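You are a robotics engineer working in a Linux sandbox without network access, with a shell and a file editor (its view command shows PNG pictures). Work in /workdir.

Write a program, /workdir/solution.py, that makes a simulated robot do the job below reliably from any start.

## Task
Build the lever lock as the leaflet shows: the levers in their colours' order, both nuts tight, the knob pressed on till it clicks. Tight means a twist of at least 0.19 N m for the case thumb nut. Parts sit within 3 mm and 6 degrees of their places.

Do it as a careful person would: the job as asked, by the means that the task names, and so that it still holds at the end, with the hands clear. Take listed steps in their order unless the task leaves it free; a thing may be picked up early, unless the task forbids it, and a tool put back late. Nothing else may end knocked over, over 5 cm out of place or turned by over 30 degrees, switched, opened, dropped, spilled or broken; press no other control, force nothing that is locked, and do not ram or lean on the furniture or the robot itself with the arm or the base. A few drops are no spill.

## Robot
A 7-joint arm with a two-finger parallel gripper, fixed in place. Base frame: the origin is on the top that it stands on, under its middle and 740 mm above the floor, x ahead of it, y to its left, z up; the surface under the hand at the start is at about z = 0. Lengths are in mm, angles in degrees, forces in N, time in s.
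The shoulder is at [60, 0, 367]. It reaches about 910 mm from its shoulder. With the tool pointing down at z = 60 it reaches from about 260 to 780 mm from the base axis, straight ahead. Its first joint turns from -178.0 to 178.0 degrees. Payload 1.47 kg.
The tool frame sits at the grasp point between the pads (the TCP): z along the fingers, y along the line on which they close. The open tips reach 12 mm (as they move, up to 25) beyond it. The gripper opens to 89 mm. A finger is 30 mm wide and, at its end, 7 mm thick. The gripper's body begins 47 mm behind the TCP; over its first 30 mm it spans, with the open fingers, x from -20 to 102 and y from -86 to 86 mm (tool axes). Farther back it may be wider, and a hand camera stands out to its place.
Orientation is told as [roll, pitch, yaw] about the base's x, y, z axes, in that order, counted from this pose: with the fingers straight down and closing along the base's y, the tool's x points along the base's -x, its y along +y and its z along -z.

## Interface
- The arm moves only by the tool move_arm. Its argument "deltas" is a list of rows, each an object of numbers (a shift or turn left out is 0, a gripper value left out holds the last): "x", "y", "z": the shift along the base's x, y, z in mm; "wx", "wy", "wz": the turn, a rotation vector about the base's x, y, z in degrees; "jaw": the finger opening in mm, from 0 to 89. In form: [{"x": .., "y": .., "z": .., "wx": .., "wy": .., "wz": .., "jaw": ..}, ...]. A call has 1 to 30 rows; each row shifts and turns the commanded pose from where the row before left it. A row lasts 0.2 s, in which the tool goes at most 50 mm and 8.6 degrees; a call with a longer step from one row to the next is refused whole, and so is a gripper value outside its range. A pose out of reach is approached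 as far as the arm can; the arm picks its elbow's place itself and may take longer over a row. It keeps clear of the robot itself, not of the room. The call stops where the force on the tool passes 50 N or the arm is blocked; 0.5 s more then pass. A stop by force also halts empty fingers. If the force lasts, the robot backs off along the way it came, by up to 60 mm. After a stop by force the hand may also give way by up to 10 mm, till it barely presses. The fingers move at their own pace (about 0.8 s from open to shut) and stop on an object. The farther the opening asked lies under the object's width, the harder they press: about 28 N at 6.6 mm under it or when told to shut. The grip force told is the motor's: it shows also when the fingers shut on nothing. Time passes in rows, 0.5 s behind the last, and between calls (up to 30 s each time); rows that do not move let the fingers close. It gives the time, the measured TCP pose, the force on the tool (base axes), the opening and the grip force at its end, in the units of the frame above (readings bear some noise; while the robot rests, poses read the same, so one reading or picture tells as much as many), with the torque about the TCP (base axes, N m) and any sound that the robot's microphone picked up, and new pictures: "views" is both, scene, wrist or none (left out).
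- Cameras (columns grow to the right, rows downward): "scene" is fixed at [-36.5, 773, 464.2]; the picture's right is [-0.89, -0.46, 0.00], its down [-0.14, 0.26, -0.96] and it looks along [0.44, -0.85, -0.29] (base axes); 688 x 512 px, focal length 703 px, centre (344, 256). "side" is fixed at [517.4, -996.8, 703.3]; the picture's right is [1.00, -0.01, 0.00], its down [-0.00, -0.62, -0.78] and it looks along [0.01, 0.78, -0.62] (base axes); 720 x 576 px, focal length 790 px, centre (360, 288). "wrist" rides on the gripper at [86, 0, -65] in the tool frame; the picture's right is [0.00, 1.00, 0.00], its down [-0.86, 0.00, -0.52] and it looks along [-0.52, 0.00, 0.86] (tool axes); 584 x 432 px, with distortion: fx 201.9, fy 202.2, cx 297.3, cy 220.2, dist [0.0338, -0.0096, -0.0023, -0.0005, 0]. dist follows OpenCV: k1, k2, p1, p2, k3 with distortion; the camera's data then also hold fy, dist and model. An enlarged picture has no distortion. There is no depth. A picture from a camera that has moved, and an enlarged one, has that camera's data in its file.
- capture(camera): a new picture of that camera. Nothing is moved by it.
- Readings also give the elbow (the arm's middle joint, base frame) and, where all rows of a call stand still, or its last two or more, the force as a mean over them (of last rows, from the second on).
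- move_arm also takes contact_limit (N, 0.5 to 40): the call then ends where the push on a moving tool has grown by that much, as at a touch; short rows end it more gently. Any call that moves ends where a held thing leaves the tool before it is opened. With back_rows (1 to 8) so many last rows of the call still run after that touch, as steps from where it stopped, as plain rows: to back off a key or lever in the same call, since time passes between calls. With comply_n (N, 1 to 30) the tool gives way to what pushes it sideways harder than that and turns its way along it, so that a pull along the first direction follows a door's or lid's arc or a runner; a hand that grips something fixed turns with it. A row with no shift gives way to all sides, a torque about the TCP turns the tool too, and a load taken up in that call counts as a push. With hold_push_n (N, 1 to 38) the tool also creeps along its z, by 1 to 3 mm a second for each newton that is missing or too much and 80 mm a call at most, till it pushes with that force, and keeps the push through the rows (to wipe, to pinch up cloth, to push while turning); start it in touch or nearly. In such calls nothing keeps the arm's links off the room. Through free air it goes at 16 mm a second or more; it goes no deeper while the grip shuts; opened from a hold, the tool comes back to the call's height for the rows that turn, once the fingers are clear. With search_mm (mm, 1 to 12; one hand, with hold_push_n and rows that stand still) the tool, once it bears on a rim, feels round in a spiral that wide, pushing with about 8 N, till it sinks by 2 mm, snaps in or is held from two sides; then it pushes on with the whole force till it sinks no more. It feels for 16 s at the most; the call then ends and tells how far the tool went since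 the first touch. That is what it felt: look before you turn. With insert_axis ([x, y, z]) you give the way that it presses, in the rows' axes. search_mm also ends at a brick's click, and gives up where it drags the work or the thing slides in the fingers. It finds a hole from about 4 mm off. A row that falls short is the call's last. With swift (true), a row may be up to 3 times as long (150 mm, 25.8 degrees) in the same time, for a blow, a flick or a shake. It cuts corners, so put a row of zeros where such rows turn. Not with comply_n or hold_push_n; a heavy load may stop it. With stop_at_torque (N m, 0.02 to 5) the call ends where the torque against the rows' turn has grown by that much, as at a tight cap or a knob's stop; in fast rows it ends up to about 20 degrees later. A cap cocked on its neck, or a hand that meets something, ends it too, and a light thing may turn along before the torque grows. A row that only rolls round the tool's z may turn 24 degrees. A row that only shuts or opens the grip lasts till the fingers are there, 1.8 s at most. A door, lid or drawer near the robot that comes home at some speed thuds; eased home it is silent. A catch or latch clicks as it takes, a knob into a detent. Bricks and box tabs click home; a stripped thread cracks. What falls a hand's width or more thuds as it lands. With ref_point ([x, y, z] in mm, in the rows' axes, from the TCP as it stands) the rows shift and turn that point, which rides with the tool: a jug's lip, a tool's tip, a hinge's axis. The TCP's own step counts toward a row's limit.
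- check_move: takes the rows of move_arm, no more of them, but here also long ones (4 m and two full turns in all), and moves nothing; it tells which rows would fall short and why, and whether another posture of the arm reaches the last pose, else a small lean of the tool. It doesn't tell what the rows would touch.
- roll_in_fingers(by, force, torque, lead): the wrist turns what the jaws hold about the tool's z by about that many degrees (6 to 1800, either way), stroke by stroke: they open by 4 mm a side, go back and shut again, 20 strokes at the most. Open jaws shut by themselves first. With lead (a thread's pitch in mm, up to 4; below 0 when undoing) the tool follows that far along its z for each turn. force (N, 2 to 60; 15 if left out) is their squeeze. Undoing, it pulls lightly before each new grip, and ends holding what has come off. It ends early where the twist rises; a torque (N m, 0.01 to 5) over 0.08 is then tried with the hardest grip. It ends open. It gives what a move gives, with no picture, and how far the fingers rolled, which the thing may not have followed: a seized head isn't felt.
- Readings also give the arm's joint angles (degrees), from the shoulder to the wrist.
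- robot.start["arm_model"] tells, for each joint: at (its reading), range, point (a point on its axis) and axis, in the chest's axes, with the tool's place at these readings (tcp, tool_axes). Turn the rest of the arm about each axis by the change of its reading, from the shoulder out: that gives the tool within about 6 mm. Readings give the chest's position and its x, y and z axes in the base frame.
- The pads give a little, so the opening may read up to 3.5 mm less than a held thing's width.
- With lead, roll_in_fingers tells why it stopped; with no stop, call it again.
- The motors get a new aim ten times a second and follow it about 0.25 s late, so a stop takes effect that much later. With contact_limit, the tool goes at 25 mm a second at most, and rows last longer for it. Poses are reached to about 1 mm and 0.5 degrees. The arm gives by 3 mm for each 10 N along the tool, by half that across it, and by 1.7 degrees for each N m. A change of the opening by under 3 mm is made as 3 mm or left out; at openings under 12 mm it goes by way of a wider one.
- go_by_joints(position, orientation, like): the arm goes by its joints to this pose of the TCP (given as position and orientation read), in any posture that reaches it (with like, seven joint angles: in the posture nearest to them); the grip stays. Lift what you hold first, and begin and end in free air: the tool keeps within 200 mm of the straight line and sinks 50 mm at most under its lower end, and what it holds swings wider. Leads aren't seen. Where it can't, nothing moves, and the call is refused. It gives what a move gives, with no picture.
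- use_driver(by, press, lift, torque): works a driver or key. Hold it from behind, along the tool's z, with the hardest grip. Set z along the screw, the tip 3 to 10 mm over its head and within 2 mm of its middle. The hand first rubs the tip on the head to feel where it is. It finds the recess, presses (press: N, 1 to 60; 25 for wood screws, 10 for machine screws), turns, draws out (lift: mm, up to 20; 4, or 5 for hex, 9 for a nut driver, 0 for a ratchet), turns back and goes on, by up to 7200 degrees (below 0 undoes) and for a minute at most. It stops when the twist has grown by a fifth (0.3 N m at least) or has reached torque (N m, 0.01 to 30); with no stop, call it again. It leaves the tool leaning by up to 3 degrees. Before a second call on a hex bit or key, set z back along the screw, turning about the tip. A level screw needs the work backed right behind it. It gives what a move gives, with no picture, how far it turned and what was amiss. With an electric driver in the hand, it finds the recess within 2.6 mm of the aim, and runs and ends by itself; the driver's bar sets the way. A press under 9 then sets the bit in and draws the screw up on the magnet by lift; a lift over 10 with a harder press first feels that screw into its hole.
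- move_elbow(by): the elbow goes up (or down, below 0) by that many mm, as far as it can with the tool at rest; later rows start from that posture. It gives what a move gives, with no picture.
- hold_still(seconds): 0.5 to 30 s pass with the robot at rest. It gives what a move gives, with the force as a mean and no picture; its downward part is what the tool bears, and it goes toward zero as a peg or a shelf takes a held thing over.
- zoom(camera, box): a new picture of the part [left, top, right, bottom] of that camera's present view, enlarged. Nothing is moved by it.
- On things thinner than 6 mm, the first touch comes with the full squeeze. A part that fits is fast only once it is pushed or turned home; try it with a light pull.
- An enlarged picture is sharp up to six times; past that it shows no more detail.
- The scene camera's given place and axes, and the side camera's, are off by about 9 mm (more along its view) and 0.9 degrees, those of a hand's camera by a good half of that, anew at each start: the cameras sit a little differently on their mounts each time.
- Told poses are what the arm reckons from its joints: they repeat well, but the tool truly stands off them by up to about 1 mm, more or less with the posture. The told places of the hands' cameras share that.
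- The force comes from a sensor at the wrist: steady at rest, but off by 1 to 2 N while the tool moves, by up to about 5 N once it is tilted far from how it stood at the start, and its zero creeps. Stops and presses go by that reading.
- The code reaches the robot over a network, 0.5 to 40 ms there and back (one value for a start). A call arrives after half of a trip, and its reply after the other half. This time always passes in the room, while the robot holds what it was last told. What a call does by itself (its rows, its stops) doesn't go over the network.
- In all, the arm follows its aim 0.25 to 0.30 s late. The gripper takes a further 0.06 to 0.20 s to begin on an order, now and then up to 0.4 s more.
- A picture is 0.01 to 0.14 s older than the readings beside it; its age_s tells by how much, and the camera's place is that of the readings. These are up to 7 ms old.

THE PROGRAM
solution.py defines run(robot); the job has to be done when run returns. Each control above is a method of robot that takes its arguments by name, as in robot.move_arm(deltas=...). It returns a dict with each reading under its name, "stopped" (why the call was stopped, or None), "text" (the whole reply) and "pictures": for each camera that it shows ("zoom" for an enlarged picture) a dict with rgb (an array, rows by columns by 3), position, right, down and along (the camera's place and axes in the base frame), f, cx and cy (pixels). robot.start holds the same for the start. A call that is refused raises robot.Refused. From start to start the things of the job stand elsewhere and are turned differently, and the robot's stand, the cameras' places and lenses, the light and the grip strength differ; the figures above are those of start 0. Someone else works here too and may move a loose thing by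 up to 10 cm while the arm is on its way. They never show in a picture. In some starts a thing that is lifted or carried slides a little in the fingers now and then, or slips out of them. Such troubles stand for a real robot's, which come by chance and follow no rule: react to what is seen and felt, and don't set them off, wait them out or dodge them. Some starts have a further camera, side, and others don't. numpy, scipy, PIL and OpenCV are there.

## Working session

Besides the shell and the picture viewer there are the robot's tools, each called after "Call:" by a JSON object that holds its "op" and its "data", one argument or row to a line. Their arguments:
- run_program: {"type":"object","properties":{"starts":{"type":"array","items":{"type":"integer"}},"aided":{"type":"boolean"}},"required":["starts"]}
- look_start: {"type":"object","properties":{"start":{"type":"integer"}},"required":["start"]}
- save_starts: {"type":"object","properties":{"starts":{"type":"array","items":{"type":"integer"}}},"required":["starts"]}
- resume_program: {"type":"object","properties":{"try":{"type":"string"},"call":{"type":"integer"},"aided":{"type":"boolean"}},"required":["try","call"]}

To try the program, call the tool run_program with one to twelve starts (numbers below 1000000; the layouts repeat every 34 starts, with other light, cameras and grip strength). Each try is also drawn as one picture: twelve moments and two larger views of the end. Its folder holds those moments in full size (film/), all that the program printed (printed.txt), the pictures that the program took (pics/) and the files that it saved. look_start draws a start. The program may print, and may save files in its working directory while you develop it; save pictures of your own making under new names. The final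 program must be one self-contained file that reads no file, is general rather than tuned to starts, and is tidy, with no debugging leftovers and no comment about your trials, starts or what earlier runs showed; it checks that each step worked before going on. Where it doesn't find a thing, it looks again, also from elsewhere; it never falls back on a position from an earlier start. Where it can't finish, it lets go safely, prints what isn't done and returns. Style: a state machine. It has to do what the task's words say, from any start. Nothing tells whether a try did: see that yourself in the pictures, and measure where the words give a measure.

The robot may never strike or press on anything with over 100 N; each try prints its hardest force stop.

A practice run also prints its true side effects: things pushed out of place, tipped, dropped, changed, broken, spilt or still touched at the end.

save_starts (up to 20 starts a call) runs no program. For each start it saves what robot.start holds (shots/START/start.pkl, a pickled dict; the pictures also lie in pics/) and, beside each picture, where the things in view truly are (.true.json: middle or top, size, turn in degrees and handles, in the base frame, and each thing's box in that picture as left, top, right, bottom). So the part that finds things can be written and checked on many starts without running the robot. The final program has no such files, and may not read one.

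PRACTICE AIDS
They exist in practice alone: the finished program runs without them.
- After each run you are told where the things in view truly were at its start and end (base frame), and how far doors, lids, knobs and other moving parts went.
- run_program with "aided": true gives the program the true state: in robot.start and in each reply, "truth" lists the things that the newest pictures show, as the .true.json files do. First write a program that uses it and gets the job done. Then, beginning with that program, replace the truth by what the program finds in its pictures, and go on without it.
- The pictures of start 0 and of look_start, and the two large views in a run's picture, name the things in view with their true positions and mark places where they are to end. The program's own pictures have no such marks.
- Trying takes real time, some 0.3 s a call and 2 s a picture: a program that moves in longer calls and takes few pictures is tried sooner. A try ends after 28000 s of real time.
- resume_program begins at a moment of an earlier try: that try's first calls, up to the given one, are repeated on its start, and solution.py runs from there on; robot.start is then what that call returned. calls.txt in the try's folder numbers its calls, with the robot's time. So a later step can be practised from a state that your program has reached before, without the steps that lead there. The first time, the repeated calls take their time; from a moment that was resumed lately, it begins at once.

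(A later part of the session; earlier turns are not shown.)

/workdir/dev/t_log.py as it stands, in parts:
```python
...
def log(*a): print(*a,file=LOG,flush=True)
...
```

Call:
{"op": "run_program", "data": {
  "starts": [6,8,10,14,19,22,27,28],
  "aided": true
}}

```text
start 6: the program ran to its end; ended at 1278 s after 919 calls; force stops 0; side effects: none; picture: runs/025_start6/film.png
truly, at the start (base frame, mm): dead bolt middle [250.0, -135.0, 24.0], turned 43.0 degrees; red lock lever middle [305.0, 3.0, 21.0], turned -45.0 degrees; yellow lock lever middle [223.0, -79.0, 21.0], turned -45.0 degrees; green lock lever middle [346.0, 45.0, 21.0], turned -45.0 degrees; blue lock lever middle [182.0, -120.0, 21.0], turned -45.0 degrees; white lock lever middle [264.0, -38.0, 21.0], turned -45.0 degrees; key curtain middle [513.0, -378.0, 23.0], turned -45.0 degrees; latch follower middle [659.0, -512.0, 8.0], turned 85.0 degrees; latch bolt middle [389.0, -57.0, 20.0], turned 45.0 degrees; bolt keep middle [471.0, -537.0, 22.0], turned -24.0 degrees; clear lock cover middle [663.0, -330.0, 27.0], turned -45.0 degrees; knob spindle middle [392.0, -329.0, 41.0], turned -45.0 degrees; bit key middle [438.0, -375.0, 53.0], turned -45.0 degrees; case thumb nut middle [328.0, -365.0, 7.0], turned 73.0 degrees; case thumb nut middle [248.0, -311.0, 7.0], turned 140.0 degrees; door knob middle [608.0, -453.0, 33.0], turned -45.0 degrees
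truly, at the end (base frame, mm): dead bolt middle [448.0, -248.0, 46.0], turned -45.0 degrees; red lock lever middle [431.0, -231.0, 38.0], turned -45.0 degrees; yellow lock lever middle [432.0, -231.0, 41.0], turned -45.0 degrees; green lock lever middle [432.0, -232.0, 44.0], turned -45.0 degrees; blue lock lever middle [431.0, -232.0, 47.0], turned -46.0 degrees; white lock lever middle [431.0, -232.0, 50.0], turned -46.0 degrees; key curtain middle [458.0, -218.0, 45.0], turned -46.0 degrees; latch follower middle [434.0, -163.0, 47.0], turned -45.0 degrees; latch bolt middle [492.0, -211.0, 42.0], turned -45.0 degrees; bolt keep middle [510.0, -277.0, 45.0], turned -45.0 degrees; clear lock cover middle [446.0, -211.0, 68.0], turned -45.0 degrees; knob spindle middle [440.0, -158.0, 62.0], turned -45.0 degrees; bit key middle [458.0, -217.0, 75.0], turned -45.0 degrees; case thumb nut middle [485.0, -244.0, 72.0], turned -46.0 degrees; case thumb nut middle [383.0, -191.0, 72.0], turned -44.0 degrees; door knob middle [440.0, -158.0, 90.0], turned -23.0 degrees
kit [444.8 -210.5 -0.0] -44.8
The lock is built.

start 8: the program ran to its end; ended at 875 s after 619 calls; force stops 0; side effects: none; picture: runs/025_start8/film.png
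truly, at the start (base frame, mm): dead bolt middle [330.0, -132.0, 31.0], turned 56.0 degrees; red lock lever middle [340.0, 39.0, 21.0], turned -45.0 degrees; yellow lock lever middle [258.0, -43.0, 21.0], turned -45.0 degrees; green lock lever middle [381.0, 80.0, 21.0], turned -45.0 degrees; blue lock lever middle [217.0, -84.0, 21.0], turned -45.0 degrees; white lock lever middle [299.0, -2.0, 21.0], turned -45.0 degrees; key curtain middle [527.0, -513.0, 12.0], turned 7.0 degrees; latch follower middle [583.0, -385.0, 25.0], turned -45.0 degrees; latch bolt middle [613.0, -119.0, 20.0], turned 147.0 degrees; bolt keep middle [421.0, -402.0, 15.0], turned -133.0 degrees; clear lock cover middle [698.0, -295.0, 27.0], turned -45.0 degrees; knob spindle middle [428.0, -293.0, 41.0], turned -45.0 degrees; bit key middle [474.0, -339.0, 53.0], turned -45.0 degrees; case thumb nut middle [322.0, -331.0, 7.0], turned -84.0 degrees; case thumb nut middle [354.0, -257.0, 18.0], turned 119.0 degrees; door knob middle [677.0, -430.0, 33.0], turned -83.0 degrees
truly, at the end (base frame, mm): dead bolt middle [483.0, -213.0, 46.0], turned -45.0 degrees; red lock lever middle [467.0, -197.0, 38.0], turned -45.0 degrees; yellow lock lever middle [467.0, -197.0, 41.0], turned -45.0 degrees; green lock lever middle [467.0, -197.0, 44.0], turned -45.0 degrees; blue lock lever middle [467.0, -196.0, 47.0], turned -45.0 degrees; white lock lever middle [466.0, -197.0, 50.0], turned -45.0 degrees; key curtain middle [493.0, -183.0, 45.0], turned -45.0 degrees; latch follower middle [469.0, -128.0, 47.0], turned -45.0 degrees; latch bolt middle [528.0, -176.0, 42.0], turned -45.0 degrees; bolt keep middle [369.0, -448.0, 15.0], turned 17.0 degrees; clear lock cover middle [698.0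, -295.0, 27.0], turned -45.0 degrees; knob spindle middle [428.0, -293.0, 41.0], turned -45.0 degrees; bit key middle [474.0, -337.0, 53.0], turned -45.0 degrees; case thumb nut middle [322.0, -331.0, 7.0], turned -84.0 degrees; case thumb nut middle [354.0, -257.0, 18.0], turned 119.0 degrees; door knob middle [677.0, -430.0, 33.0], turned -83.0 degrees
kit [480.5 -176.9 0.0] -45.0
Not done: keep, cover, first nut, second nut, spindle, knob, key

start 10: the program ran to its end; ended at 1134 s after 835 calls; force stops 0; side effects: none; picture: runs/025_start10/film.png
truly, at the start (base frame, mm): dead bolt middle [352.0, -164.0, 31.0], turned 45.0 degrees; red lock lever middle [376.0, 3.0, 21.0], turned -45.0 degrees; yellow lock lever middle [293.0, -79.0, 21.0], turned -45.0 degrees; green lock lever middle [417.0, 45.0, 21.0], turned -45.0 degrees; blue lock lever middle [252.0, -120.0, 21.0], turned -45.0 degrees; white lock lever middle [335.0, -38.0, 21.0], turned -45.0 degrees; key curtain middle [595.0, -392.0, 23.0], turned -90.0 degrees; latch follower middle [625.0, -476.0, 25.0], turned -92.0 degrees; latch bolt middle [464.0, -24.0, 20.0], turned -160.0 degrees; bolt keep middle [497.0, -467.0, 16.0], turned 52.0 degrees; clear lock cover middle [733.0, -330.0, 27.0], turned -45.0 degrees; knob spindle middle [463.0, -329.0, 41.0], turned -45.0 degrees; bit key middle [509.0, -375.0, 53.0], turned -45.0 degrees; case thumb nut middle [379.0, -313.0, 12.0], turned -35.0 degrees; case thumb nut middle [372.0, -409.0, 7.0], turned -12.0 degrees; door knob middle [694.0, -431.0, 33.0], turned -51.0 degrees
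truly, at the end (base frame, mm): dead bolt middle [518.0, -248.0, 46.0], turned -44.0 degrees; red lock lever middle [501.0, -232.0, 38.0], turned -46.0 degrees; yellow lock lever middle [502.0, -232.0, 41.0], turned -45.0 degrees; green lock lever middle [502.0, -231.0, 44.0], turned -45.0 degrees; blue lock lever middle [502.0, -232.0, 47.0], turned -46.0 degrees; white lock lever middle [502.0, -231.0, 50.0], turned -46.0 degrees; key curtain middle [528.0, -218.0, 45.0], turned -45.0 degrees; latch follower middle [504.0, -162.0, 47.0], turned -46.0 degrees; latch bolt middle [563.0, -211.0, 42.0], turned -45.0 degrees; bolt keep middle [580.0, -276.0, 45.0], turned -45.0 degrees; clear lock cover middle [515.0, -211.0, 68.0], turned -45.0 degrees; knob spindle middle [510.0, -157.0, 62.0], turned -47.0 degrees; bit key middle [528.0, -218.0, 75.0], turned -45.0 degrees; case thumb nut middle [453.0, -191.0, 72.0], turned 2.0 degrees; case thumb nut middle [555.0, -244.0, 72.0], turned 142.0 degrees; door knob middle [510.0, -157.0, 90.0], turned -94.0 degrees
Trouble: the fingers did not meet the knob
kit [514.9 -210.5 -0.0] -44.8
The lock is built.

start 14: the program ran to its end; ended at 1169 s after 819 calls; force stops 0; side effects: none; picture: runs/025_start14/film.png
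truly, at the start (base frame, mm): dead bolt middle [317.0, -129.0, 31.0], turned 45.0 degrees; red lock lever middle [340.0, 39.0, 21.0], turned -45.0 degrees; yellow lock lever middle [258.0, -43.0, 21.0], turned -45.0 degrees; green lock lever middle [381.0, 80.0, 21.0], turned -45.0 degrees; blue lock lever middle [217.0, -84.0, 21.0], turned -45.0 degrees; white lock lever middle [299.0, -2.0, 21.0], turned -45.0 degrees; key curtain middle [577.0, -521.0, 9.0], turned -44.0 degrees; latch follower middle [583.0, -385.0, 25.0], turned -45.0 degrees; latch bolt middle [390.0, -18.0, 20.0], turned 45.0 degrees; bolt keep middle [505.0, -477.0, 22.0], turned 176.0 degrees; clear lock cover middle [698.0, -295.0, 27.0], turned -45.0 degrees; knob spindle middle [428.0, -293.0, 41.0], turned -45.0 degrees; bit key middle [474.0, -339.0, 53.0], turned -45.0 degrees; case thumb nut middle [270.0, -375.0, 7.0], turned -151.0 degrees; case thumb nut middle [319.0, -190.0, 18.0], turned -105.0 degrees; door knob middle [652.0, -429.0, 33.0], turned -49.0 degrees
truly, at the end (base frame, mm): dead bolt middle [482.0, -212.0, 46.0], turned -45.0 degrees; red lock lever middle [466.0, -196.0, 38.0], turned -45.0 degrees; yellow lock lever middle [466.0, -197.0, 41.0], turned -45.0 degrees; green lock lever middle [466.0, -196.0, 44.0], turned -45.0 degrees; blue lock lever middle [466.0, -197.0, 47.0], turned -45.0 degrees; white lock lever middle [466.0, -196.0, 50.0], turned -45.0 degrees; key curtain middle [492.0, -184.0, 45.0], turned -45.0 degrees; latch follower middle [468.0, -128.0, 47.0], turned -45.0 degrees; latch bolt middle [527.0, -175.0, 42.0], turned -45.0 degrees; bolt keep middle [544.0, -241.0, 45.0], turned -45.0 degrees; clear lock cover middle [479.0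, -176.0, 68.0], turned -45.0 degrees; knob spindle middle [473.0, -122.0, 62.0], turned -45.0 degrees; bit key middle [492.0, -183.0, 75.0], turned -44.0 degrees; case thumb nut middle [520.0, -209.0, 72.0], turned 6.0 degrees; case thumb nut middle [417.0, -156.0, 72.0], turned 51.0 degrees; door knob middle [473.0, -122.0, 90.0], turned -67.0 degrees
Trouble: the latch bolt slipped
kit [479.4 -176.0 -0.0] -44.8
The lock is built.

start 19: the program ran to its end; ended at 1123 s after 797 calls; force stops 0; side effects: none; picture: runs/025_start19/film.png
truly, at the start (base frame, mm): dead bolt middle [317.0, -199.0, 31.0], turned 45.0 degrees; red lock lever middle [340.0, -32.0, 21.0], turned -45.0 degrees; yellow lock lever middle [258.0, -114.0, 21.0], turned -45.0 degrees; green lock lever middle [381.0, 9.0, 21.0], turned -45.0 degrees; blue lock lever middle [217.0, -155.0, 21.0], turned -45.0 degrees; white lock lever middle [299.0, -73.0, 21.0], turned -45.0 degrees; key curtain middle [548.0, -414.0, 23.0], turned -45.0 degrees; latch follower middle [605.0, -457.0, 25.0], turned 124.0 degrees; latch bolt middle [398.0, -88.0, 20.0], turned 31.0 degrees; bolt keep middle [528.0, -560.0, 15.0], turned -111.0 degrees; clear lock cover middle [698.0, -366.0, 27.0], turned -45.0 degrees; knob spindle middle [428.0, -364.0, 41.0], turned -45.0 degrees; bit key middle [474.0, -410.0, 53.0], turned -45.0 degrees; case thumb nut middle [380.0, -308.0, 18.0], turned 68.0 degrees; case thumb nut middle [337.0, -364.0, 7.0], turned -79.0 degrees; door knob middle [643.0, -488.0, 33.0], turned -45.0 degrees
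truly, at the end (base frame, mm): dead bolt middle [483.0, -284.0, 46.0], turned -45.0 degrees; red lock lever middle [467.0, -268.0, 38.0], turned -45.0 degrees; yellow lock lever middle [466.0, -268.0, 41.0], turned -45.0 degrees; green lock lever middle [467.0, -268.0, 44.0], turned -45.0 degrees; blue lock lever middle [467.0, -268.0, 47.0], turned -45.0 degrees; white lock lever middle [467.0, -268.0, 50.0], turned -45.0 degrees; key curtain middle [493.0, -255.0, 45.0], turned -48.0 degrees; latch follower middle [468.0, -199.0, 47.0], turned -45.0 degrees; latch bolt middle [528.0, -247.0, 42.0], turned -45.0 degrees; bolt keep middle [545.0, -312.0, 45.0], turned -45.0 degrees; clear lock cover middle [480.0, -248.0, 68.0], turned -45.0 degrees; knob spindle middle [473.0, -193.0, 62.0], turned -45.0 degrees; bit key middle [493.0, -255.0, 75.0], turned -46.0 degrees; case thumb nut middle [418.0, -228.0, 72.0], turned -131.0 degrees; case thumb nut middle [520.0, -281.0, 72.0], turned 163.0 degrees; door knob middle [473.0, -193.0, 90.0], turned -80.0 degrees
kit [480.2 -247.8 0.1] -45.0
The lock is built.

start 22: the program ran to its end; ended at 1261 s after 873 calls; force stops 0; side effects: none; picture: runs/025_start22/film.png
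truly, at the start (base frame, mm): dead bolt middle [281.0, -23.0, 31.0], turned 45.0 degrees; red lock lever middle [305.0, 145.0, 21.0], turned -45.0 degrees; yellow lock lever middle [223.0, 63.0, 21.0], turned -45.0 degrees; green lock lever middle [346.0, 186.0, 21.0], turned -45.0 degrees; blue lock lever middle [182.0, 22.0, 21.0], turned -45.0 degrees; white lock lever middle [264.0, 104.0, 21.0], turned -45.0 degrees; key curtain middle [513.0, -237.0, 23.0], turned -45.0 degrees; latch follower middle [548.0, -279.0, 25.0], turned -45.0 degrees; latch bolt middle [389.0, 85.0, 20.0], turned 45.0 degrees; bolt keep middle [483.0, -385.0, 15.0], turned 52.0 degrees; clear lock cover middle [663.0, -189.0, 27.0], turned -45.0 degrees; knob spindle middle [392.0, -187.0, 41.0], turned -45.0 degrees; bit key middle [438.0, -233.0, 53.0], turned -45.0 degrees; case thumb nut middle [227.0, -211.0, 7.0], turned 177.0 degrees; case thumb nut middle [288.0, -80.0, 18.0], turned 70.0 degrees; door knob middle [608.0, -311.0, 33.0], turned -45.0 degrees
truly, at the end (base frame, mm): dead bolt middle [447.0, -107.0, 46.0], turned -45.0 degrees; red lock lever middle [432.0, -90.0, 38.0], turned -46.0 degrees; yellow lock lever middle [431.0, -90.0, 41.0], turned -45.0 degrees; green lock lever middle [432.0, -90.0, 44.0], turned -45.0 degrees; blue lock lever middle [432.0, -90.0, 47.0], turned -45.0 degrees; white lock lever middle [431.0, -91.0, 50.0], turned -45.0 degrees; key curtain middle [458.0, -77.0, 45.0], turned -45.0 degrees; latch follower middle [434.0, -22.0, 47.0], turned -45.0 degrees; latch bolt middle [492.0, -70.0, 42.0], turned -45.0 degrees; bolt keep middle [434.0, -412.0, 15.0], turned -115.0 degrees; clear lock cover middle [663.0, -189.0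, 27.0], turned -45.0 degrees; knob spindle middle [392.0, -187.0, 41.0], turned -45.0 degrees; bit key middle [438.0, -233.0, 53.0], turned -45.0 degrees; case thumb nut middle [227.0, -211.0, 7.0], turned 177.0 degrees; case thumb nut middle [288.0, -80.0, 18.0], turned 70.0 degrees; door knob middle [608.0, -311.0, 33.0], turned -45.0 degrees
Trouble: the yellow lever cannot be brought to its place
Trouble: the yellow lever slipped
Trouble: the yellow lever slipped
Trouble: the keep slipped
Trouble: the keep slipped
kit [445.4 -70.3 0.0] -45.2
Not done: keep, cover, first nut, second nut, spindle, knob, key

start 27: the program ran to its end; ended at 1136 s after 800 calls; force stops 0; side effects: none; picture: runs/025_start27/film.png
truly, at the start (base frame, mm): dead bolt middle [315.0, 233.0, 31.0], turned 90.0 degrees; red lock lever middle [213.0, 368.0, 21.0], turned 0.0 degrees; yellow lock lever middle [213.0, 252.0, 21.0], turned 0.0 degrees; green lock lever middle [213.0, 426.0, 21.0], turned 0.0 degrees; blue lock lever middle [213.0, 194.0, 21.0], turned 0.0 degrees; white lock lever middle [213.0, 310.0, 21.0], turned 0.0 degrees; key curtain middle [741.0, 228.0, 23.0], turned 22.0 degrees; latch follower middle [827.0, 220.0, 8.0], turned 93.0 degrees; latch bolt middle [315.0, 385.0, 20.0], turned 90.0 degrees; bolt keep middle [685.0, 98.0, 16.0], turned -101.0 degrees; clear lock cover middle [702.0, 385.0, 27.0], turned 0.0 degrees; knob spindle middle [510.0, 195.0, 41.0], turned 0.0 degrees; bit key middle [575.0, 195.0, 53.0], turned 0.0 degrees; case thumb nut middle [409.0, 93.0, 7.0], turned -96.0 degrees; case thumb nut middle [545.0, 111.0, 7.0], turned 131.0 degrees; door knob middle [799.0, 286.0, 33.0], turned -161.0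 degrees
truly, at the end (base frame, mm): dead bolt middle [492.0, 290.0, 46.0], turned 0.0 degrees; red lock lever middle [469.0, 291.0, 38.0], turned 0.0 degrees; yellow lock lever middle [469.0, 291.0, 41.0], turned 0.0 degrees; green lock lever middle [468.0, 291.0, 44.0], turned 0.0 degrees; blue lock lever middle [469.0, 290.0, 47.0], turned 0.0 degrees; white lock lever middle [469.0, 291.0, 50.0], turned 0.0 degrees; key curtain middle [478.0, 318.0, 45.0], turned -1.0 degrees; latch follower middle [422.0, 341.0, 47.0], turned -1.0 degrees; latch bolt middle [497.0, 348.0, 42.0], turned 0.0 degrees; bolt keep middle [556.0, 314.0, 45.0], turned 0.0 degrees; clear lock cover middle [464.0, 314.0, 68.0], turned 0.0 degrees; knob spindle middle [423.0, 348.0, 62.0], turned -1.0 degrees; bit key middle [478.0, 318.0, 75.0], turned 1.0 degrees; case thumb nut middle [406.0, 284.0, 72.0], turned 42.0 degrees; case thumb nut middle [516.0, 319.0, 72.0], turned -64.0 degrees; door knob middle [423.0, 348.0, 90.0], turned -178.0 degrees
kit [464.1 314.7 0.1] -0.0
The lock is built.

start 28: the program ran to its end; ended at 1118 s after 788 calls; force stops 0; side effects: none; picture: runs/025_start28/film.png
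truly, at the start (base frame, mm): dead bolt middle [317.0, -199.0, 31.0], turned 45.0 degrees; red lock lever middle [340.0, -32.0, 21.0], turned -45.0 degrees; yellow lock lever middle [258.0, -114.0, 21.0], turned -45.0 degrees; green lock lever middle [381.0, 9.0, 21.0], turned -45.0 degrees; blue lock lever middle [217.0, -155.0, 21.0], turned -45.0 degrees; white lock lever middle [299.0, -73.0, 21.0], turned -45.0 degrees; key curtain middle [548.0, -414.0, 23.0], turned -45.0 degrees; latch follower middle [602.0, -555.0, 25.0], turned -93.0 degrees; latch bolt middle [408.0, -81.0, 20.0], turned -110.0 degrees; bolt keep middle [481.0, -537.0, 22.0], turned 96.0 degrees; clear lock cover middle [698.0, -366.0, 27.0], turned -45.0 degrees; knob spindle middle [428.0, -364.0, 41.0], turned -45.0 degrees; bit key middle [474.0, -410.0, 53.0], turned -45.0 degrees; case thumb nut middle [324.0, -323.0, 9.0], turned 154.0 degrees; case thumb nut middle [357.0, -386.0, 7.0], turned -66.0 degrees; door knob middle [696.0, -499.0, 33.0], turned 129.0 degrees
truly, at the end (base frame, mm): dead bolt middle [483.0, -284.0, 46.0], turned -45.0 degrees; red lock lever middle [467.0, -267.0, 38.0], turned -45.0 degrees; yellow lock lever middle [467.0, -268.0, 41.0], turned -45.0 degrees; green lock lever middle [467.0, -268.0, 44.0], turned -45.0 degrees; blue lock lever middle [467.0, -268.0, 47.0], turned -45.0 degrees; white lock lever middle [467.0, -268.0, 50.0], turned -45.0 degrees; key curtain middle [494.0, -255.0, 45.0], turned -44.0 degrees; latch follower middle [469.0, -199.0, 47.0], turned -44.0 degrees; latch bolt middle [528.0, -247.0, 42.0], turned -45.0 degrees; bolt keep middle [546.0, -312.0, 45.0], turned -45.0 degrees; clear lock cover middle [480.0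, -247.0, 68.0], turned -45.0 degrees; knob spindle middle [475.0, -194.0, 62.0], turned -44.0 degrees; bit key middle [493.0, -255.0, 75.0], turned -45.0 degrees; case thumb nut middle [418.0, -227.0, 72.0], turned 25.0 degrees; case thumb nut middle [521.0, -280.0, 72.0], turned -51.0 degrees; door knob middle [475.0, -194.0, 90.0], turned -171.0 degrees
Trouble: the spindle slipped
kit [480.8 -246.7 0.1] -44.8
The lock is built.
```

```bash
cd /workdir; dev/S 025; grep -h "^== report" runs/025_*/log.txt; grep -n "plan \|best_fit keep\|FAIL" runs/025_start8/log.txt | tail -26 | cut -c1-170 | head -14;  grep -n "plan \|best_fit keep\|FAIL" runs/025_start22/log.txt | tail -26 | cut -c1-170
```

```text
025_start10 real 1388 follow:epiii second:epTepit knob:epik!717 Sek key:epiii
025_start14 real 1450 curtai:epTepi latch:ep!396 epi spindl:epii
025_start19 real 1433 keep:epTeepi cover:epiiii second:epiiit key:epiiiii
025_start22 real 1186 yellow:ep!177 P!178 P!182 PTeSepi latch:eeepi keep:epTepTepTep!627 ep!669 epTepTepTepTepTepTepT
025_start27 real 1350 dead:epii follow:epTepTepii cover:epiiepi key:epii
025_start28 real 1354 cover:epiii first :epTepTepit spindl:ep!676 epi
025_start6 real 1580 dead:epii follow:epTepTepii latch:epii keep:eeepi cover:epii second:epiit key:epiiiiiiiiiiiii
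025_start8 real 839 latch:epii keep:epTeepTepTepTepTepTeepTeepTepT
== report key call 835 real 1388 mem 422
== report key call 819 real 1450 mem 365
== report key call 797 real 1433 mem 362
== report keep call 873 real 1186 mem 423
== report key call 800 real 1350 mem 362
== report key call 788 real 1354 mem 349
== report key call 919 real 1580 mem 363
== report keep call 619 real 839 mem 351
247:  plan seat cost 3.6 w28/39 tip [48.0 0.0 -1.7] pick r209 roll 13 lean 4,19  end r482 roll 17 lean 6,19 tilt 0
295:  plan seat cost 3.1 w28/39 tip [51.0 0.0 -0.3] pick r261 roll 39 lean 6,7  end r481 roll 17 lean 3,9 tilt 0
343:  plan seat cost 1.0 w20/31 tip [-0.0 0.0 6.7] pick r652 roll -80 lean 0,0  end r432 roll -61 lean 0,0 tilt 0
390:  plan seat cost 1.3 w18/29 tip [0.0 6.0 5.7] pick r689 roll 34 lean 0,0  end r472 roll 112 lean 0,0 tilt 0
439:  plan seat cost 2.8 w10/21 tip [2.0 0.0 3.4] pick r560 roll -158 lean -3,-9  end r505 roll 24 lean 4,9 tilt 0
494:  F46 best_fit keep score 0.67 seen 620 moved [-0.4 -0.1 -0.4 -0.3 -0.0 -0.1] at [117.7 -201.4 15.1] tilt 89.9
497:  plan TABLE cost 8.0 w5/16 tip [-3.6 -7.4 29.5] pick r540 roll -10 lean -1,9  end r540 roll -16 lean -64,-14 tilt 23
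528:  F49 best_fit keep score 0.00 seen 640 moved [10.0 7.6 -4.0 -35.1 128.6 120.8] at [130.3 -262.4 57.6] tilt 96.0
545:  F50 best_fit keep score 0.58 seen 391 moved [-0.2 0.7 -0.2 -47.7 173.5 0.6] at [133.4 -271.7 15.1] tilt 90.4
548:  plan TABLE cost 1.0 w32/43 tip [-13.3 -1.5 16.0] pick r565 roll -25 lean 0,0  end r552 roll 4 lean 0,0 tilt 90
582:  F53 best_fit keep score 0.57 seen 390 moved [0.5 0.3 -0.2 -0.6 -0.8 180.0] at [120.1 -269.8 14.9] tilt 89.9
585:  plan TABLE cost 0.9 w32/43 tip [-13.3 -1.5 16.0] pick r549 roll 4 lean 0,0  end r549 roll 4 lean 0,0 tilt 89
618:  F56 best_fit keep score 0.61 seen 389 moved [0.7 0.3 -0.2 0.0 -0.1 0.0] at [120.6 -269.7 15.2] tilt 90.0
621:  plan TABLE cost 0.9 w32/43 tip [-13.3 -1.5 16.0] pick r550 roll 4 lean 0,0  end r549 roll 4 lean 0,0 tilt 90
669:  F59 best_fit keep score 0.54 seen 629 moved [0.6 -0.3 -0.3 0.2 0.0 -0.1] at [249.9 -195.1 15.1] tilt 90.0
672:  plan TABLE cost 7.7 w5/16 tip [-3.6 -4.4 29.5] pick r574 roll -11 lean -1,9  end r536 roll -8 lean -66,-4 tilt 24
707:  F62 best_fit keep score 0.61 seen 607 moved [5.7 -11.8 -1.0 85.2 29.4 6.3] at [225.3 -252.2 15.2] tilt 90.0
710:  plan TABLE cost 7.4 w5/16 tip [-2.3 -1.5 29.5] pick r552 roll -27 lean 0,0  end r535 roll -16 lean -63,-18 tilt 23
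747:  F65 best_fit keep score 0.56 seen 623 moved [2.1 5.2 -2.2 84.1 33.4 10.2] at [222.8 -244.7 15.2] tilt 90.1
750:  plan TABLE cost 7.7 w5/16 tip [-3.6 -4.4 29.5] pick r551 roll -31 lean -5,8  end r536 roll -8 lean -66,-4 tilt 23
785:  F68 best_fit keep score 0.58 seen 402 moved [9.3 -14.1 -1.2 -87.0 -22.6 -0.6] at [229.0 -254.1 14.9] tilt 89.9
788:  plan TABLE cost 1.0 w32/43 tip [-13.3 -1.5 16.0] pick r550 roll -17 lean 0,0  end r540 roll 12 lean 0,0 tilt 89
805:!! FAILURE the keep slipped
830:  F70 best_fit keep score 0.57 seen 392 moved [0.0 -0.1 -0.1 -179.2 17.3 -0.1] at [229.5 -272.7 15.2] tilt 90.0
833:  plan TABLE cost 1.0 w32/43 tip [-13.3 -1.5 16.0] pick r551 roll 0 lean 0,0  end r542 roll 9 lean 0,0 tilt 90
850:!! FAILURE the keep slipped
874:  F72 best_fit keep score 0.58 seen 395 moved [-0.2 -0.1 -0.2 -71.7 -165.1 -0.1] at [231.8 -270.1 15.5] tilt 90.1
877:  plan TABLE cost 1.1 w32/43 tip [-13.3 -1.5 16.0] pick r556 roll 18 lean 0,0  end r544 roll 10 lean 0,0 tilt 90
914:  F75 best_fit keep score 0.53 seen 658 moved [0.3 0.1 0.3 46.3 173.9 0.0] at [220.2 -259.8 15.6] tilt 90.0
917:  plan TABLE cost 7.4 w5/16 tip [-2.3 -1.5 29.5] pick r539 roll 9 lean 0,0  end r535 roll -16 lean -63,-18 tilt 24
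954:  F78 best_fit keep score 0.57 seen 626 moved [-3.9 2.1 -0.8 88.8 17.1 -7.0] at [216.4 -248.5 15.4] tilt 89.9
957:  plan TABLE cost 7.4 w5/16 tip [-2.3 -1.5 29.5] pick r539 roll -10 lean 0,0  end r535 roll -16 lean -63,-18 tilt 23
994:  F81 best_fit keep score 0.54 seen 655 moved [-4.6 5.0 -1.2 88.8 16.3 -7.5] at [215.6 -244.9 15.0] tilt 90.0
997:  plan TABLE cost 7.7 w5/16 tip [-3.6 -4.4 29.5] pick r539 roll -9 lean -1,9  end r536 roll -8 lean -66,-4 tilt 23
1032:  F84 best_fit keep score 0.53 seen 655 moved [-4.2 -2.3 -1.0 90.1 8.7 -14.9] at [216.0 -242.6 15.3] tilt 90.0
1035:  plan TABLE cost 7.7 w5/16 tip [-3.6 -4.4 29.5] pick r537 roll 0 lean 0,9  end r536 roll -8 lean -66,-4 tilt 24
1070:  F87 best_fit keep score 0.53 seen 616 moved [3.2 -0.0 -0.9 86.4 26.8 3.4] at [223.5 -240.2 15.4] tilt 89.9
1073:  plan TABLE cost 7.7 w5/16 tip [-3.6 -4.4 29.5] pick r550 roll -22 lean -3,9  end r536 roll -8 lean -66,-4 tilt 23
1108:  F90 best_fit keep score 0.54 seen 654 moved [3.9 -2.3 -1.6 86.2 27.7 4.0] at [223.9 -242.2 14.7] tilt 90.1
1111:  plan TABLE cost 7.7 w5/16 tip [-3.6 -4.4 29.5] pick r550 roll -23 lean -3,9  end r536 roll -8 lean -66,-4 tilt 24
```

```bash
cd /workdir && for r in 024_start14 024_start27 024_start6 025_start14 025_start28 025_start22; do echo "## $r"; grep -v "miss" runs/$r/log.txt | grep -B2 -A14 "slipped" | grep -E "FAIL|best_fit|plan |sight|^    #.*w0.0|^==.*(seek|carry|insert|lift)|SOUND" | cut -c1-165 | awk '!/^    #/ || !s++'; done 2>&1 | head -70
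```

```text
## 024_start14
== carry follower call 313 real 827
    #315 t437 move_a n17 d[-114.4 257.3 47.3] -> [164.6 -33.3 101.6] F[-0.5 -0.1 -0.7] M[0.03 -0.05 0.0] w0.0 j[108 -59 -127 91 -54 58 -47] stopped in row 5: the hel
!! FAILURE the follower slipped
== seek follower call 316 real 833
  sight follower 0.59@214,-71
  F39 best_fit follower score 0.65 seen 268 moved [-0.1 0.1 -0.2 0.0 -0.0 0.4] at [214.0 -71.2 24.9] tilt 0.1
== carry latch bolt call 650 real 1530
!! FAILURE the latch bolt slipped
== seek latch bolt call 653 real 1535
  sight latch bolt 0.63@104,-236
  F94 best_fit latch bolt score 0.60 seen 576 moved [-0.1 0.1 -0.2 -0.1 0.1 0.1] at [104.5 -236.8 9.3] tilt 0.1
== carry latch bolt call 685 real 1609
!! FAILURE the latch bolt slipped
== seek latch bolt call 688 real 1612
  sight latch bolt 0.55@91,-240
  F96 best_fit latch bolt score 0.62 seen 579 moved [-0.2 0.0 -0.4 -0.0 -0.1 -0.1] at [91.8 -240.4 9.1] tilt 0.1
## 024_start27
== carry latch bolt call 400 real 976
    #402 t584 move_a n14 d[-166.4 106.4 53.0] -> [196.3 -65.1 111.3] F[-0.2 0.3 -0.3] M[-0.06 -0.02 0.0] w0.0 j[31 51 -12 79 11 51 32] stopped in row 4: the held thi
!! FAILURE the latch bolt slipped
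== seek latch bolt call 403 real 981
  sight latch bolt 0.61@202,-68
  F54 best_fit latch bolt score 0.55 seen 615 moved [-0.2 0.1 -0.9 0.0 0.1 -0.0] at [202.8 -68.8 20.1] tilt 0.1
## 024_start6
    #449 t571 move_a n6 d[-0.2 0.1 -21.6] contact=4 -> [32.1 -25.7 90.6] F[0.4 0.2 0.2] M[0.01 0.08 -0.01] w0.0 j[90 -43 -124 125 -57 43 51] stopped in row 6: the he
!! FAILURE the red lever slipped
  F31 best_fit red lever score 0.13 seen 312 moved [-0.2 0.2 0.6 11.0 -3.0 0.1] at [4.8 -23.8 39.1] tilt 11.4
== seek red lever call 456 real 1001
  sight red lever 0.45@10,-17 0.35@-87,35 0.30@-87,22
## 025_start14
== carry latch bolt call 396 real 589 mem 348
    #398 t554 move_a n17 d[137.9 -167.5 51.3] -> [-45.5 54.3 100.5] F[-0.3 0.6 -0.8] M[-0.05 0.0 0.01] w0.0 j[-39 26 25 127 -18 40 10] stopped in row 10: the held th
!! FAILURE the latch bolt slipped
== seek latch bolt call 399 real 595 mem 348
  sight latch bolt 0.58@-86,52
  F52 best_fit latch bolt score 0.62 seen 588 moved [-0.1 0.2 -0.3 0.7 0.5 0.0] at [-86.2 52.6 38.6] tilt 0.5
## 025_start28
== lift spindle call 676 real 1176 mem 349
    #677 t976 move_a n8 d[0.0 0.0 32.1] contact=25 -> [45.7 -119.8 102.5] F[-0.5 0.4 0.1] M[-0.03 -0.1 0.01] w0.0 j[-32 30 -12 117 12 33 -23] stopped in row 7: the h
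!! FAILURE the spindle slipped
== seek spindle call 678 real 1182 mem 349
  sight spindle 0.75@46,-119
  F74 best_fit spindle score 0.52 seen 154 moved [-0.4 0.3 0.4 0.3 0.6 -2.4] at [45.7 -119.4 41.2] tilt 0.6
## 025_start22
!! FAILURE the yellow lever slipped
!! FAILURE the yellow lever slipped
    #630 t881 move_a n9 d[-2.6 9.5 45.7] -> [222.0 -251.9 84.2] F[-1.0 -0.2 0.0] M[0.03 -0.16 -0.01] w0.0 j[-171 -70 110 105 75 66 -40] stopped in row 5: the held th
!! FAILURE the keep slipped
== seek keep call 631 real 869 mem 423
  sight keep 0.51@229,-272 0.30@212,-270 0.28@261,-274
!! FAILURE the keep slipped
== seek keep call 673 real 941 mem 423
  sight keep 0.55@231,-270 0.29@205,-257 0.28@257,-279 0.28@219,-299
```

```bash
cd /workdir && dev/L 025_start22 168 200 210 | grep -v '^miss' | head -50; sed -n 72,98p src/c_models.py
```

```text
#170 t233 n30 d[-11.7 -23.1 -14.2] -> [-220.9 -62.5 85.6] F[-0.1 -0.5 -0.2] M[0.1 -0.03 -0.02] w35.8 j[6 -8 7 178 31 18 22] 
#171 t235 n4 d[-0.4 -0.8 -0.5] -> [-220.7 -63.9 84.5] F[-0.4 -0.4 -0.1] M[0.06 -0.06 -0.02] w35.8 
#173 t236 n5 d[0.2 -0.2 -15.8] c=4 -> [-220.6 -63.9 69.2] F[-0.3 -0.4 0.0] M[0.07 -0.06 -0.01] w35.8 
#174 t239 n12 d[0.0 -0.0 -25.0] c=3 -> [-220.3 -63.0 44.1] F[-0.6 -0.3 0.0] M[0.04 -0.11 -0.01] w35.8 j[7 12 15 170 68 7 -2] 
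#175 t240 n1 d[0.0 0.0 0.0] -> [-220.3 -63.2 44.2] F[-0.4 -0.2 0.1] M[0.02 -0.09 0.0] w28.2 
#176 t242 n4 d[0.0 0.0 13.0] c=25 -> [-220.6 -63.7 56.6] F[-0.6 -0.2 -0.4] M[0.03 -0.09 -0.03] w28.2 
F14 fit_in_hand yellow lever score 0.63 seen 188 moved [-0.4 -0.1 -0.2 0.0 0.0 -0.5] at [-251.4 -64.2 33.8] tilt 0.1
#178 t244 n7 d[0.0 0.0 25.5] c=25 -> [-220.5 -63.8 82.5] F[-0.6 -0.1 -0.3] M[0.01 -0.1 -0.02] w28.2 j[7 -6 8 178 35 16 25] 
#179 t248 n30 d[0.0 0.0 -118.4] c=3 -> [-220.2 -63.2 43.6] F[-0.6 -0.3 -0.3] M[0.03 -0.1 -0.02] w28.2 j[8 12 14 170 69 7 -3] stopped in row 12: TOUCH; the commanded pose now lies on the row's line, as far along
#180 t249 n1 d[0.0 0.0 0.0] -> [-220.4 -64.0 43.5] F[-0.4 -0.3 0.0] M[0.05 -0.06 -0.02] w40.0 
#181 t251 n6 d[-0.0 -0.0 25.0] c=8 -> [-220.4 -64.7 69.0] F[-0.3 -0.1 -0.4] M[0.02 -0.05 -0.02] w40.0 j[10 -0 7 176 45 12 17] 
!! FAILURE the yellow lever slipped
#182 t252 n4 d[0.0 0.0 13.6] c=25 -> [-220.5 -64.4 82.3] F[-0.3 -0.2 0.0] M[0.04 -0.05 -0.01] w40.0 
#183 t257 n30 d[0.0 0.0 -118.4] c=3 -> [-220.8 -64.8 37.4] F[-1.2 -0.6 0.6] M[0.01 -0.11 -0.02] w40.0 j[7 14 15 169 75 6 -8] stopped in row 13: TOUCH; the commanded pose now lies on the row's line, as far along
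#184 t258 n1 d[0.0 0.0 0.0] -> [-221.0 -63.7 37.3] F[-0.6 -0.4 -0.3] M[0.05 -0.1 -0.02] w51.8 
#185 t260 n6 d[0.0 0.0 25.0] c=8 -> [-220.5 -63.5 62.5] F[-0.6 -0.3 -0.3] M[0.05 -0.1 -0.03] w52.5 j[12 3 7 175 51 11 13] 
!! FAILURE the yellow lever slipped
#186 t261 n5 d[0.0 0.0 19.9] c=25 -> [-220.2 -64.1 82.0] F[-0.4 -0.3 0.1] M[0.05 -0.09 -0.03] w52.5 
#188 t267 n24 d[95.1 -423.5 0.7] -> [147.7 -294.1 82.5] F[-0.8 0.1 -0.3] M[0.01 -0.12 -0.02] w52.5 j[-37 33 -19 117 20 43 6] 
#190 t270 n12 d[-0.8 -0.1 -50.3] c=4 -> [146.9 -295.7 32.5] F[-0.4 -0.3 -0.3] M[0.05 -0.06 -0.02] w52.5 j[-39 40 -16 116 24 37 3] 
#191 t272 n8 d[0.3 0.2 -10.1] c=3.0 -> [146.7 -295.5 24.8] F[-0.5 -0.1 0.6] M[0.06 -0.06 -0.02] w52.5 j[-39 41 -15 115 24 36 3] stopped in row 8: TOUCH; the commanded pose now lies on the row's line, as far alo
#192 t274 n1 d[0.0 0.0 0.0] -> [147.7 -296.4 27.0] F[-1.1 -0.2 4.7] M[-0.04 -0.03 -0.03] w30.4 
#193 t275 n6 d[0.0 0.0 25.0] c=8 -> [146.4 -295.2 49.4] F[-0.2 -0.5 -0.2] M[0.08 -0.04 -0.01] w30.4 j[-38 37 -17 117 22 39 4] 
#194 t277 n3 d[0.0 0.0 25.0] -> [146.5 -295.2 74.1] F[-0.4 -0.4 0.2] M[0.06 -0.07 -0.02] w30.4 
#196 t280 n8 d[-43.3 74.9 25.1] -> [63.1 -273.4 99.6] F[-0.3 -0.4 -0.3] M[0.06 -0.06 0.0] w89.0 j[-32 14 -19 146 13 21 -9] 
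#199 t285 n24 d[33.1 -59.0 -14.2] -> [128.1 -291.5 85.2] F[0.2 -0.4 -0.1] M[0.06 0.01 0.0] w89.0 j[-61 24 7 131 -8 25 -131] 
F16 best_fit yellow lever score 0.07 seen 528 moved [18.1 2.4 -2.8 8.2 12.7 -148.5] at [137.8 -278.2 -0.7] tilt 11.3

def cover_shape():
    slot = keyhole(*KEY_AXIS, 4.3, 2.3, -1)
    holes = [arc(*at, 3.5) for at in STUDS] + [arc(*SPINDLE_AXIS, 6.5)]
    return Shape(Prism(rectangle(-10, 26, -8, 16, 10), 4, 15, [slot]),
                 clear=[Prism(rectangle(-75, 75, -58, 58), 0, 4, holes, trust=0.4)])


def nut_shape():
    return Shape(Lathe([(3.7, 0), (7.4, 0), (7.4, 3), (11.6, 3), (12.3, 3.8), (12.3, 12.2), (11.6, 13), (3.7, 13),
                        (3.4, 12.5), (3.4, 0.5)]))


def spindle_shape():
    return Shape(block(-3.9, 3.9, -3.9, 3.9, 0, 35), pin(0, 0, 5.7, 35, 59, 4.5, 3))


def knob_shape():
    under = [(23 * np.cos(a) ** 0.81, 32 - 12.6 * np.sin(a) ** 0.52) for a in np.radians(np.arange(60, 0, -7.5))]
    dome = [(23 * np.cos(a) ** 0.56, 32 + 12 * np.sin(a) ** 0.85) for a in np.radians(np.arange(0, 90, 7.5))]
    return Shape(Lathe([(6.2, 0), (14, 0), (14, 2), (9, 5), (9, 18), *under, *dome, (0, 44), (0, 24), (6.2, 24)]))


def key_shape():
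    return Shape(pin(0, 0, 3.55, 0, 57, 3.55, 0.01), Prism(arc(0, 70, 14), -3, 3, [arc(0, 70, 6.5)], frame=ON_EDGE),
                 block(-13.5, -3, -1.5, 1.5, 5, 19, 0))
```

```bash
cd /workdir && cat > dev/J <<'E'
#!/usr/bin/env python3
# J RUN : posture statistics
import sys,glob,re,numpy as np
for d in sorted(glob.glob('/workdir/runs/%s*'%sys.argv[1])):
    L=open(d+'/log.txt').read();M=re.findall(r'#(\d+) t\d+ (\w+) .* j\[([-\d ]+)\]',L)
    J=np.array([[float(v) for v in m[2].split()] for m in M]);sw=abs(np.sin(np.radians(J[:,1]))*np.sin(np.radians(J[:,2])))
    fl=[m[0] for m,j in zip(M,J) if abs(j[2])>90 and int(m[0])>5]
    print(d[14:],'elbow calls',sum(m[1]=='move_e' for m in M),'goby',sum(m[1]=='go_by_' for m in M),'max swivel %.2f'%sw[3:].max(),'share>.6 %.2f'%(sw>.6).mean(),'flipped',fl[:1],fl[-1:],'j5',abs(J[:,4]).max(),'j6',J[:,5].min(),'CHECK',L.count('CHECK'))
E
chmod +x dev/J; dev/J 025; grep -E " j\[" runs/025_start22/log.txt | sed -E 's/^ *(#[0-9]+) t[0-9]+ ([a-z_]+).*-> (\[[^]]*\]).*( j\[[^]]*\]).*/\1 \2 \3\4/' | sed -n 30,64p
```

```text
025_start10 elbow calls 6 goby 0 max swivel 0.74 share>.6 0.03 flipped ['10'] ['10'] j5 67.0 j6 6.0 CHECK 0
025_start14 elbow calls 7 goby 0 max swivel 0.82 share>.6 0.03 flipped ['249'] ['249'] j5 68.0 j6 3.0 CHECK 0
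025_start19 elbow calls 2 goby 0 max swivel 0.65 share>.6 0.00 flipped [] [] j5 71.0 j6 8.0 CHECK 0
025_start22 elbow calls 49 goby 0 max swivel 0.99 share>.6 0.40 flipped ['491'] ['871'] j5 88.0 j6 6.0 CHECK 0
025_start27 elbow calls 5 goby 0 max swivel 0.78 share>.6 0.03 flipped [] [] j5 57.0 j6 7.0 CHECK 0
025_start28 elbow calls 5 goby 0 max swivel 0.66 share>.6 0.01 flipped [] [] j5 68.0 j6 -6.0 CHECK 0
025_start6 elbow calls 6 goby 0 max swivel 0.81 share>.6 0.02 flipped [] [] j5 89.0 j6 11.0 CHECK 0
025_start8 elbow calls 6 goby 0 max swivel 0.63 share>.6 0.02 flipped [] [] j5 96.0 j6 9.0 CHECK 0
#112 move_a [-136.6 -58.7 111.9] j[-13 -1 9 160 1 37 53]
#113 move_a [-139.7 -56.4 112.7] j[-13 -2 10 160 2 38 91]
#116 move_a [-150.6 -72.0 84.9] j[-9 -1 6 170 -23 19 -26]
#119 move_a [-149.3 -72.1 43.6] j[-6 13 -3 166 -46 11 -7]
#124 move_a [37.5 -23.8 112.2] j[-20 18 2 133 7 38 21]
#126 move_a [37.3 -24.3 89.3] j[-19 22 2 133 7 35 22]
#130 move_a [37.9 -24.7 61.0] j[-19 26 2 132 7 31 21]
#132 move_a [37.9 -24.1 86.2] j[-19 22 2 133 7 34 22]
#136 move_a [-293.0 50.7 125.8] j[13 0 24 154 3 41 50]
#139 move_a [-257.7 64.8 104.4] j[10 -0 23 164 -0 15 137]
#142 move_a [-217.4 52.9 84.4] j[-3 7 24 160 19 18 48]
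#145 move_a [-217.7 52.5 41.2] j[-1 19 21 158 17 8 47]
#150 move_a [38.8 -24.2 112.0] j[-25 18 7 133 4 38 24]
#152 move_a [38.8 -23.8 85.6] j[-25 22 7 133 4 34 24]
#158 move_a [37.9 -24.4 63.6] j[-24 26 6 132 4 31 24]
#160 move_a [37.9 -24.3 88.4] j[-25 22 6 133 4 34 24]
#164 move_a [-292.5 -58.4 126.2] j[10 -23 28 175 21 44 41]
#167 move_a [-228.8 -38.2 100.2] j[20 -5 -1 168 -2 33 -136]
#170 move_a [-220.9 -62.5 85.6] j[6 -8 7 178 31 18 22]
#174 move_a [-220.3 -63.0 44.1] j[7 12 15 170 68 7 -2]
#178 move_a [-220.5 -63.8 82.5] j[7 -6 8 178 35 16 25]
#179 move_a [-220.2 -63.2 43.6] j[8 12 14 170 69 7 -3]
#181 move_a [-220.4 -64.7 69.0] j[10 -0 7 176 45 12 17]
#183 move_a [-220.8 -64.8 37.4] j[7 14 15 169 75 6 -8]
#185 move_a [-220.5 -63.5 62.5] j[12 3 7 175 51 11 13]
#188 move_a [147.7 -294.1 82.5] j[-37 33 -19 117 20 43 6]
#190 move_a [146.9 -295.7 32.5] j[-39 40 -16 116 24 37 3]
#191 move_a [146.7 -295.5 24.8] j[-39 41 -15 115 24 36 3]
#193 move_a [146.4 -295.2 49.4] j[-38 37 -17 117 22 39 4]
#196 move_a [63.1 -273.4 99.6] j[-32 14 -19 146 13 21 -9]
#199 move_a [128.1 -291.5 85.2] j[-61 24 7 131 -8 25 -131]
#202 move_a [86.6 -267.7 236.5] j[-62 -4 11 137 1 47 -139]
#208 move_a [131.8 -382.4 235.4] j[-68 8 3 123 -1 49 -137]
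#214 move_a [207.4 -277.8 235.3] j[-59 18 9 110 -3 52 -135]
#220 move_a [105.0 -273.1 95.9] j[-60 27 9 122 -6 48 -132]
```

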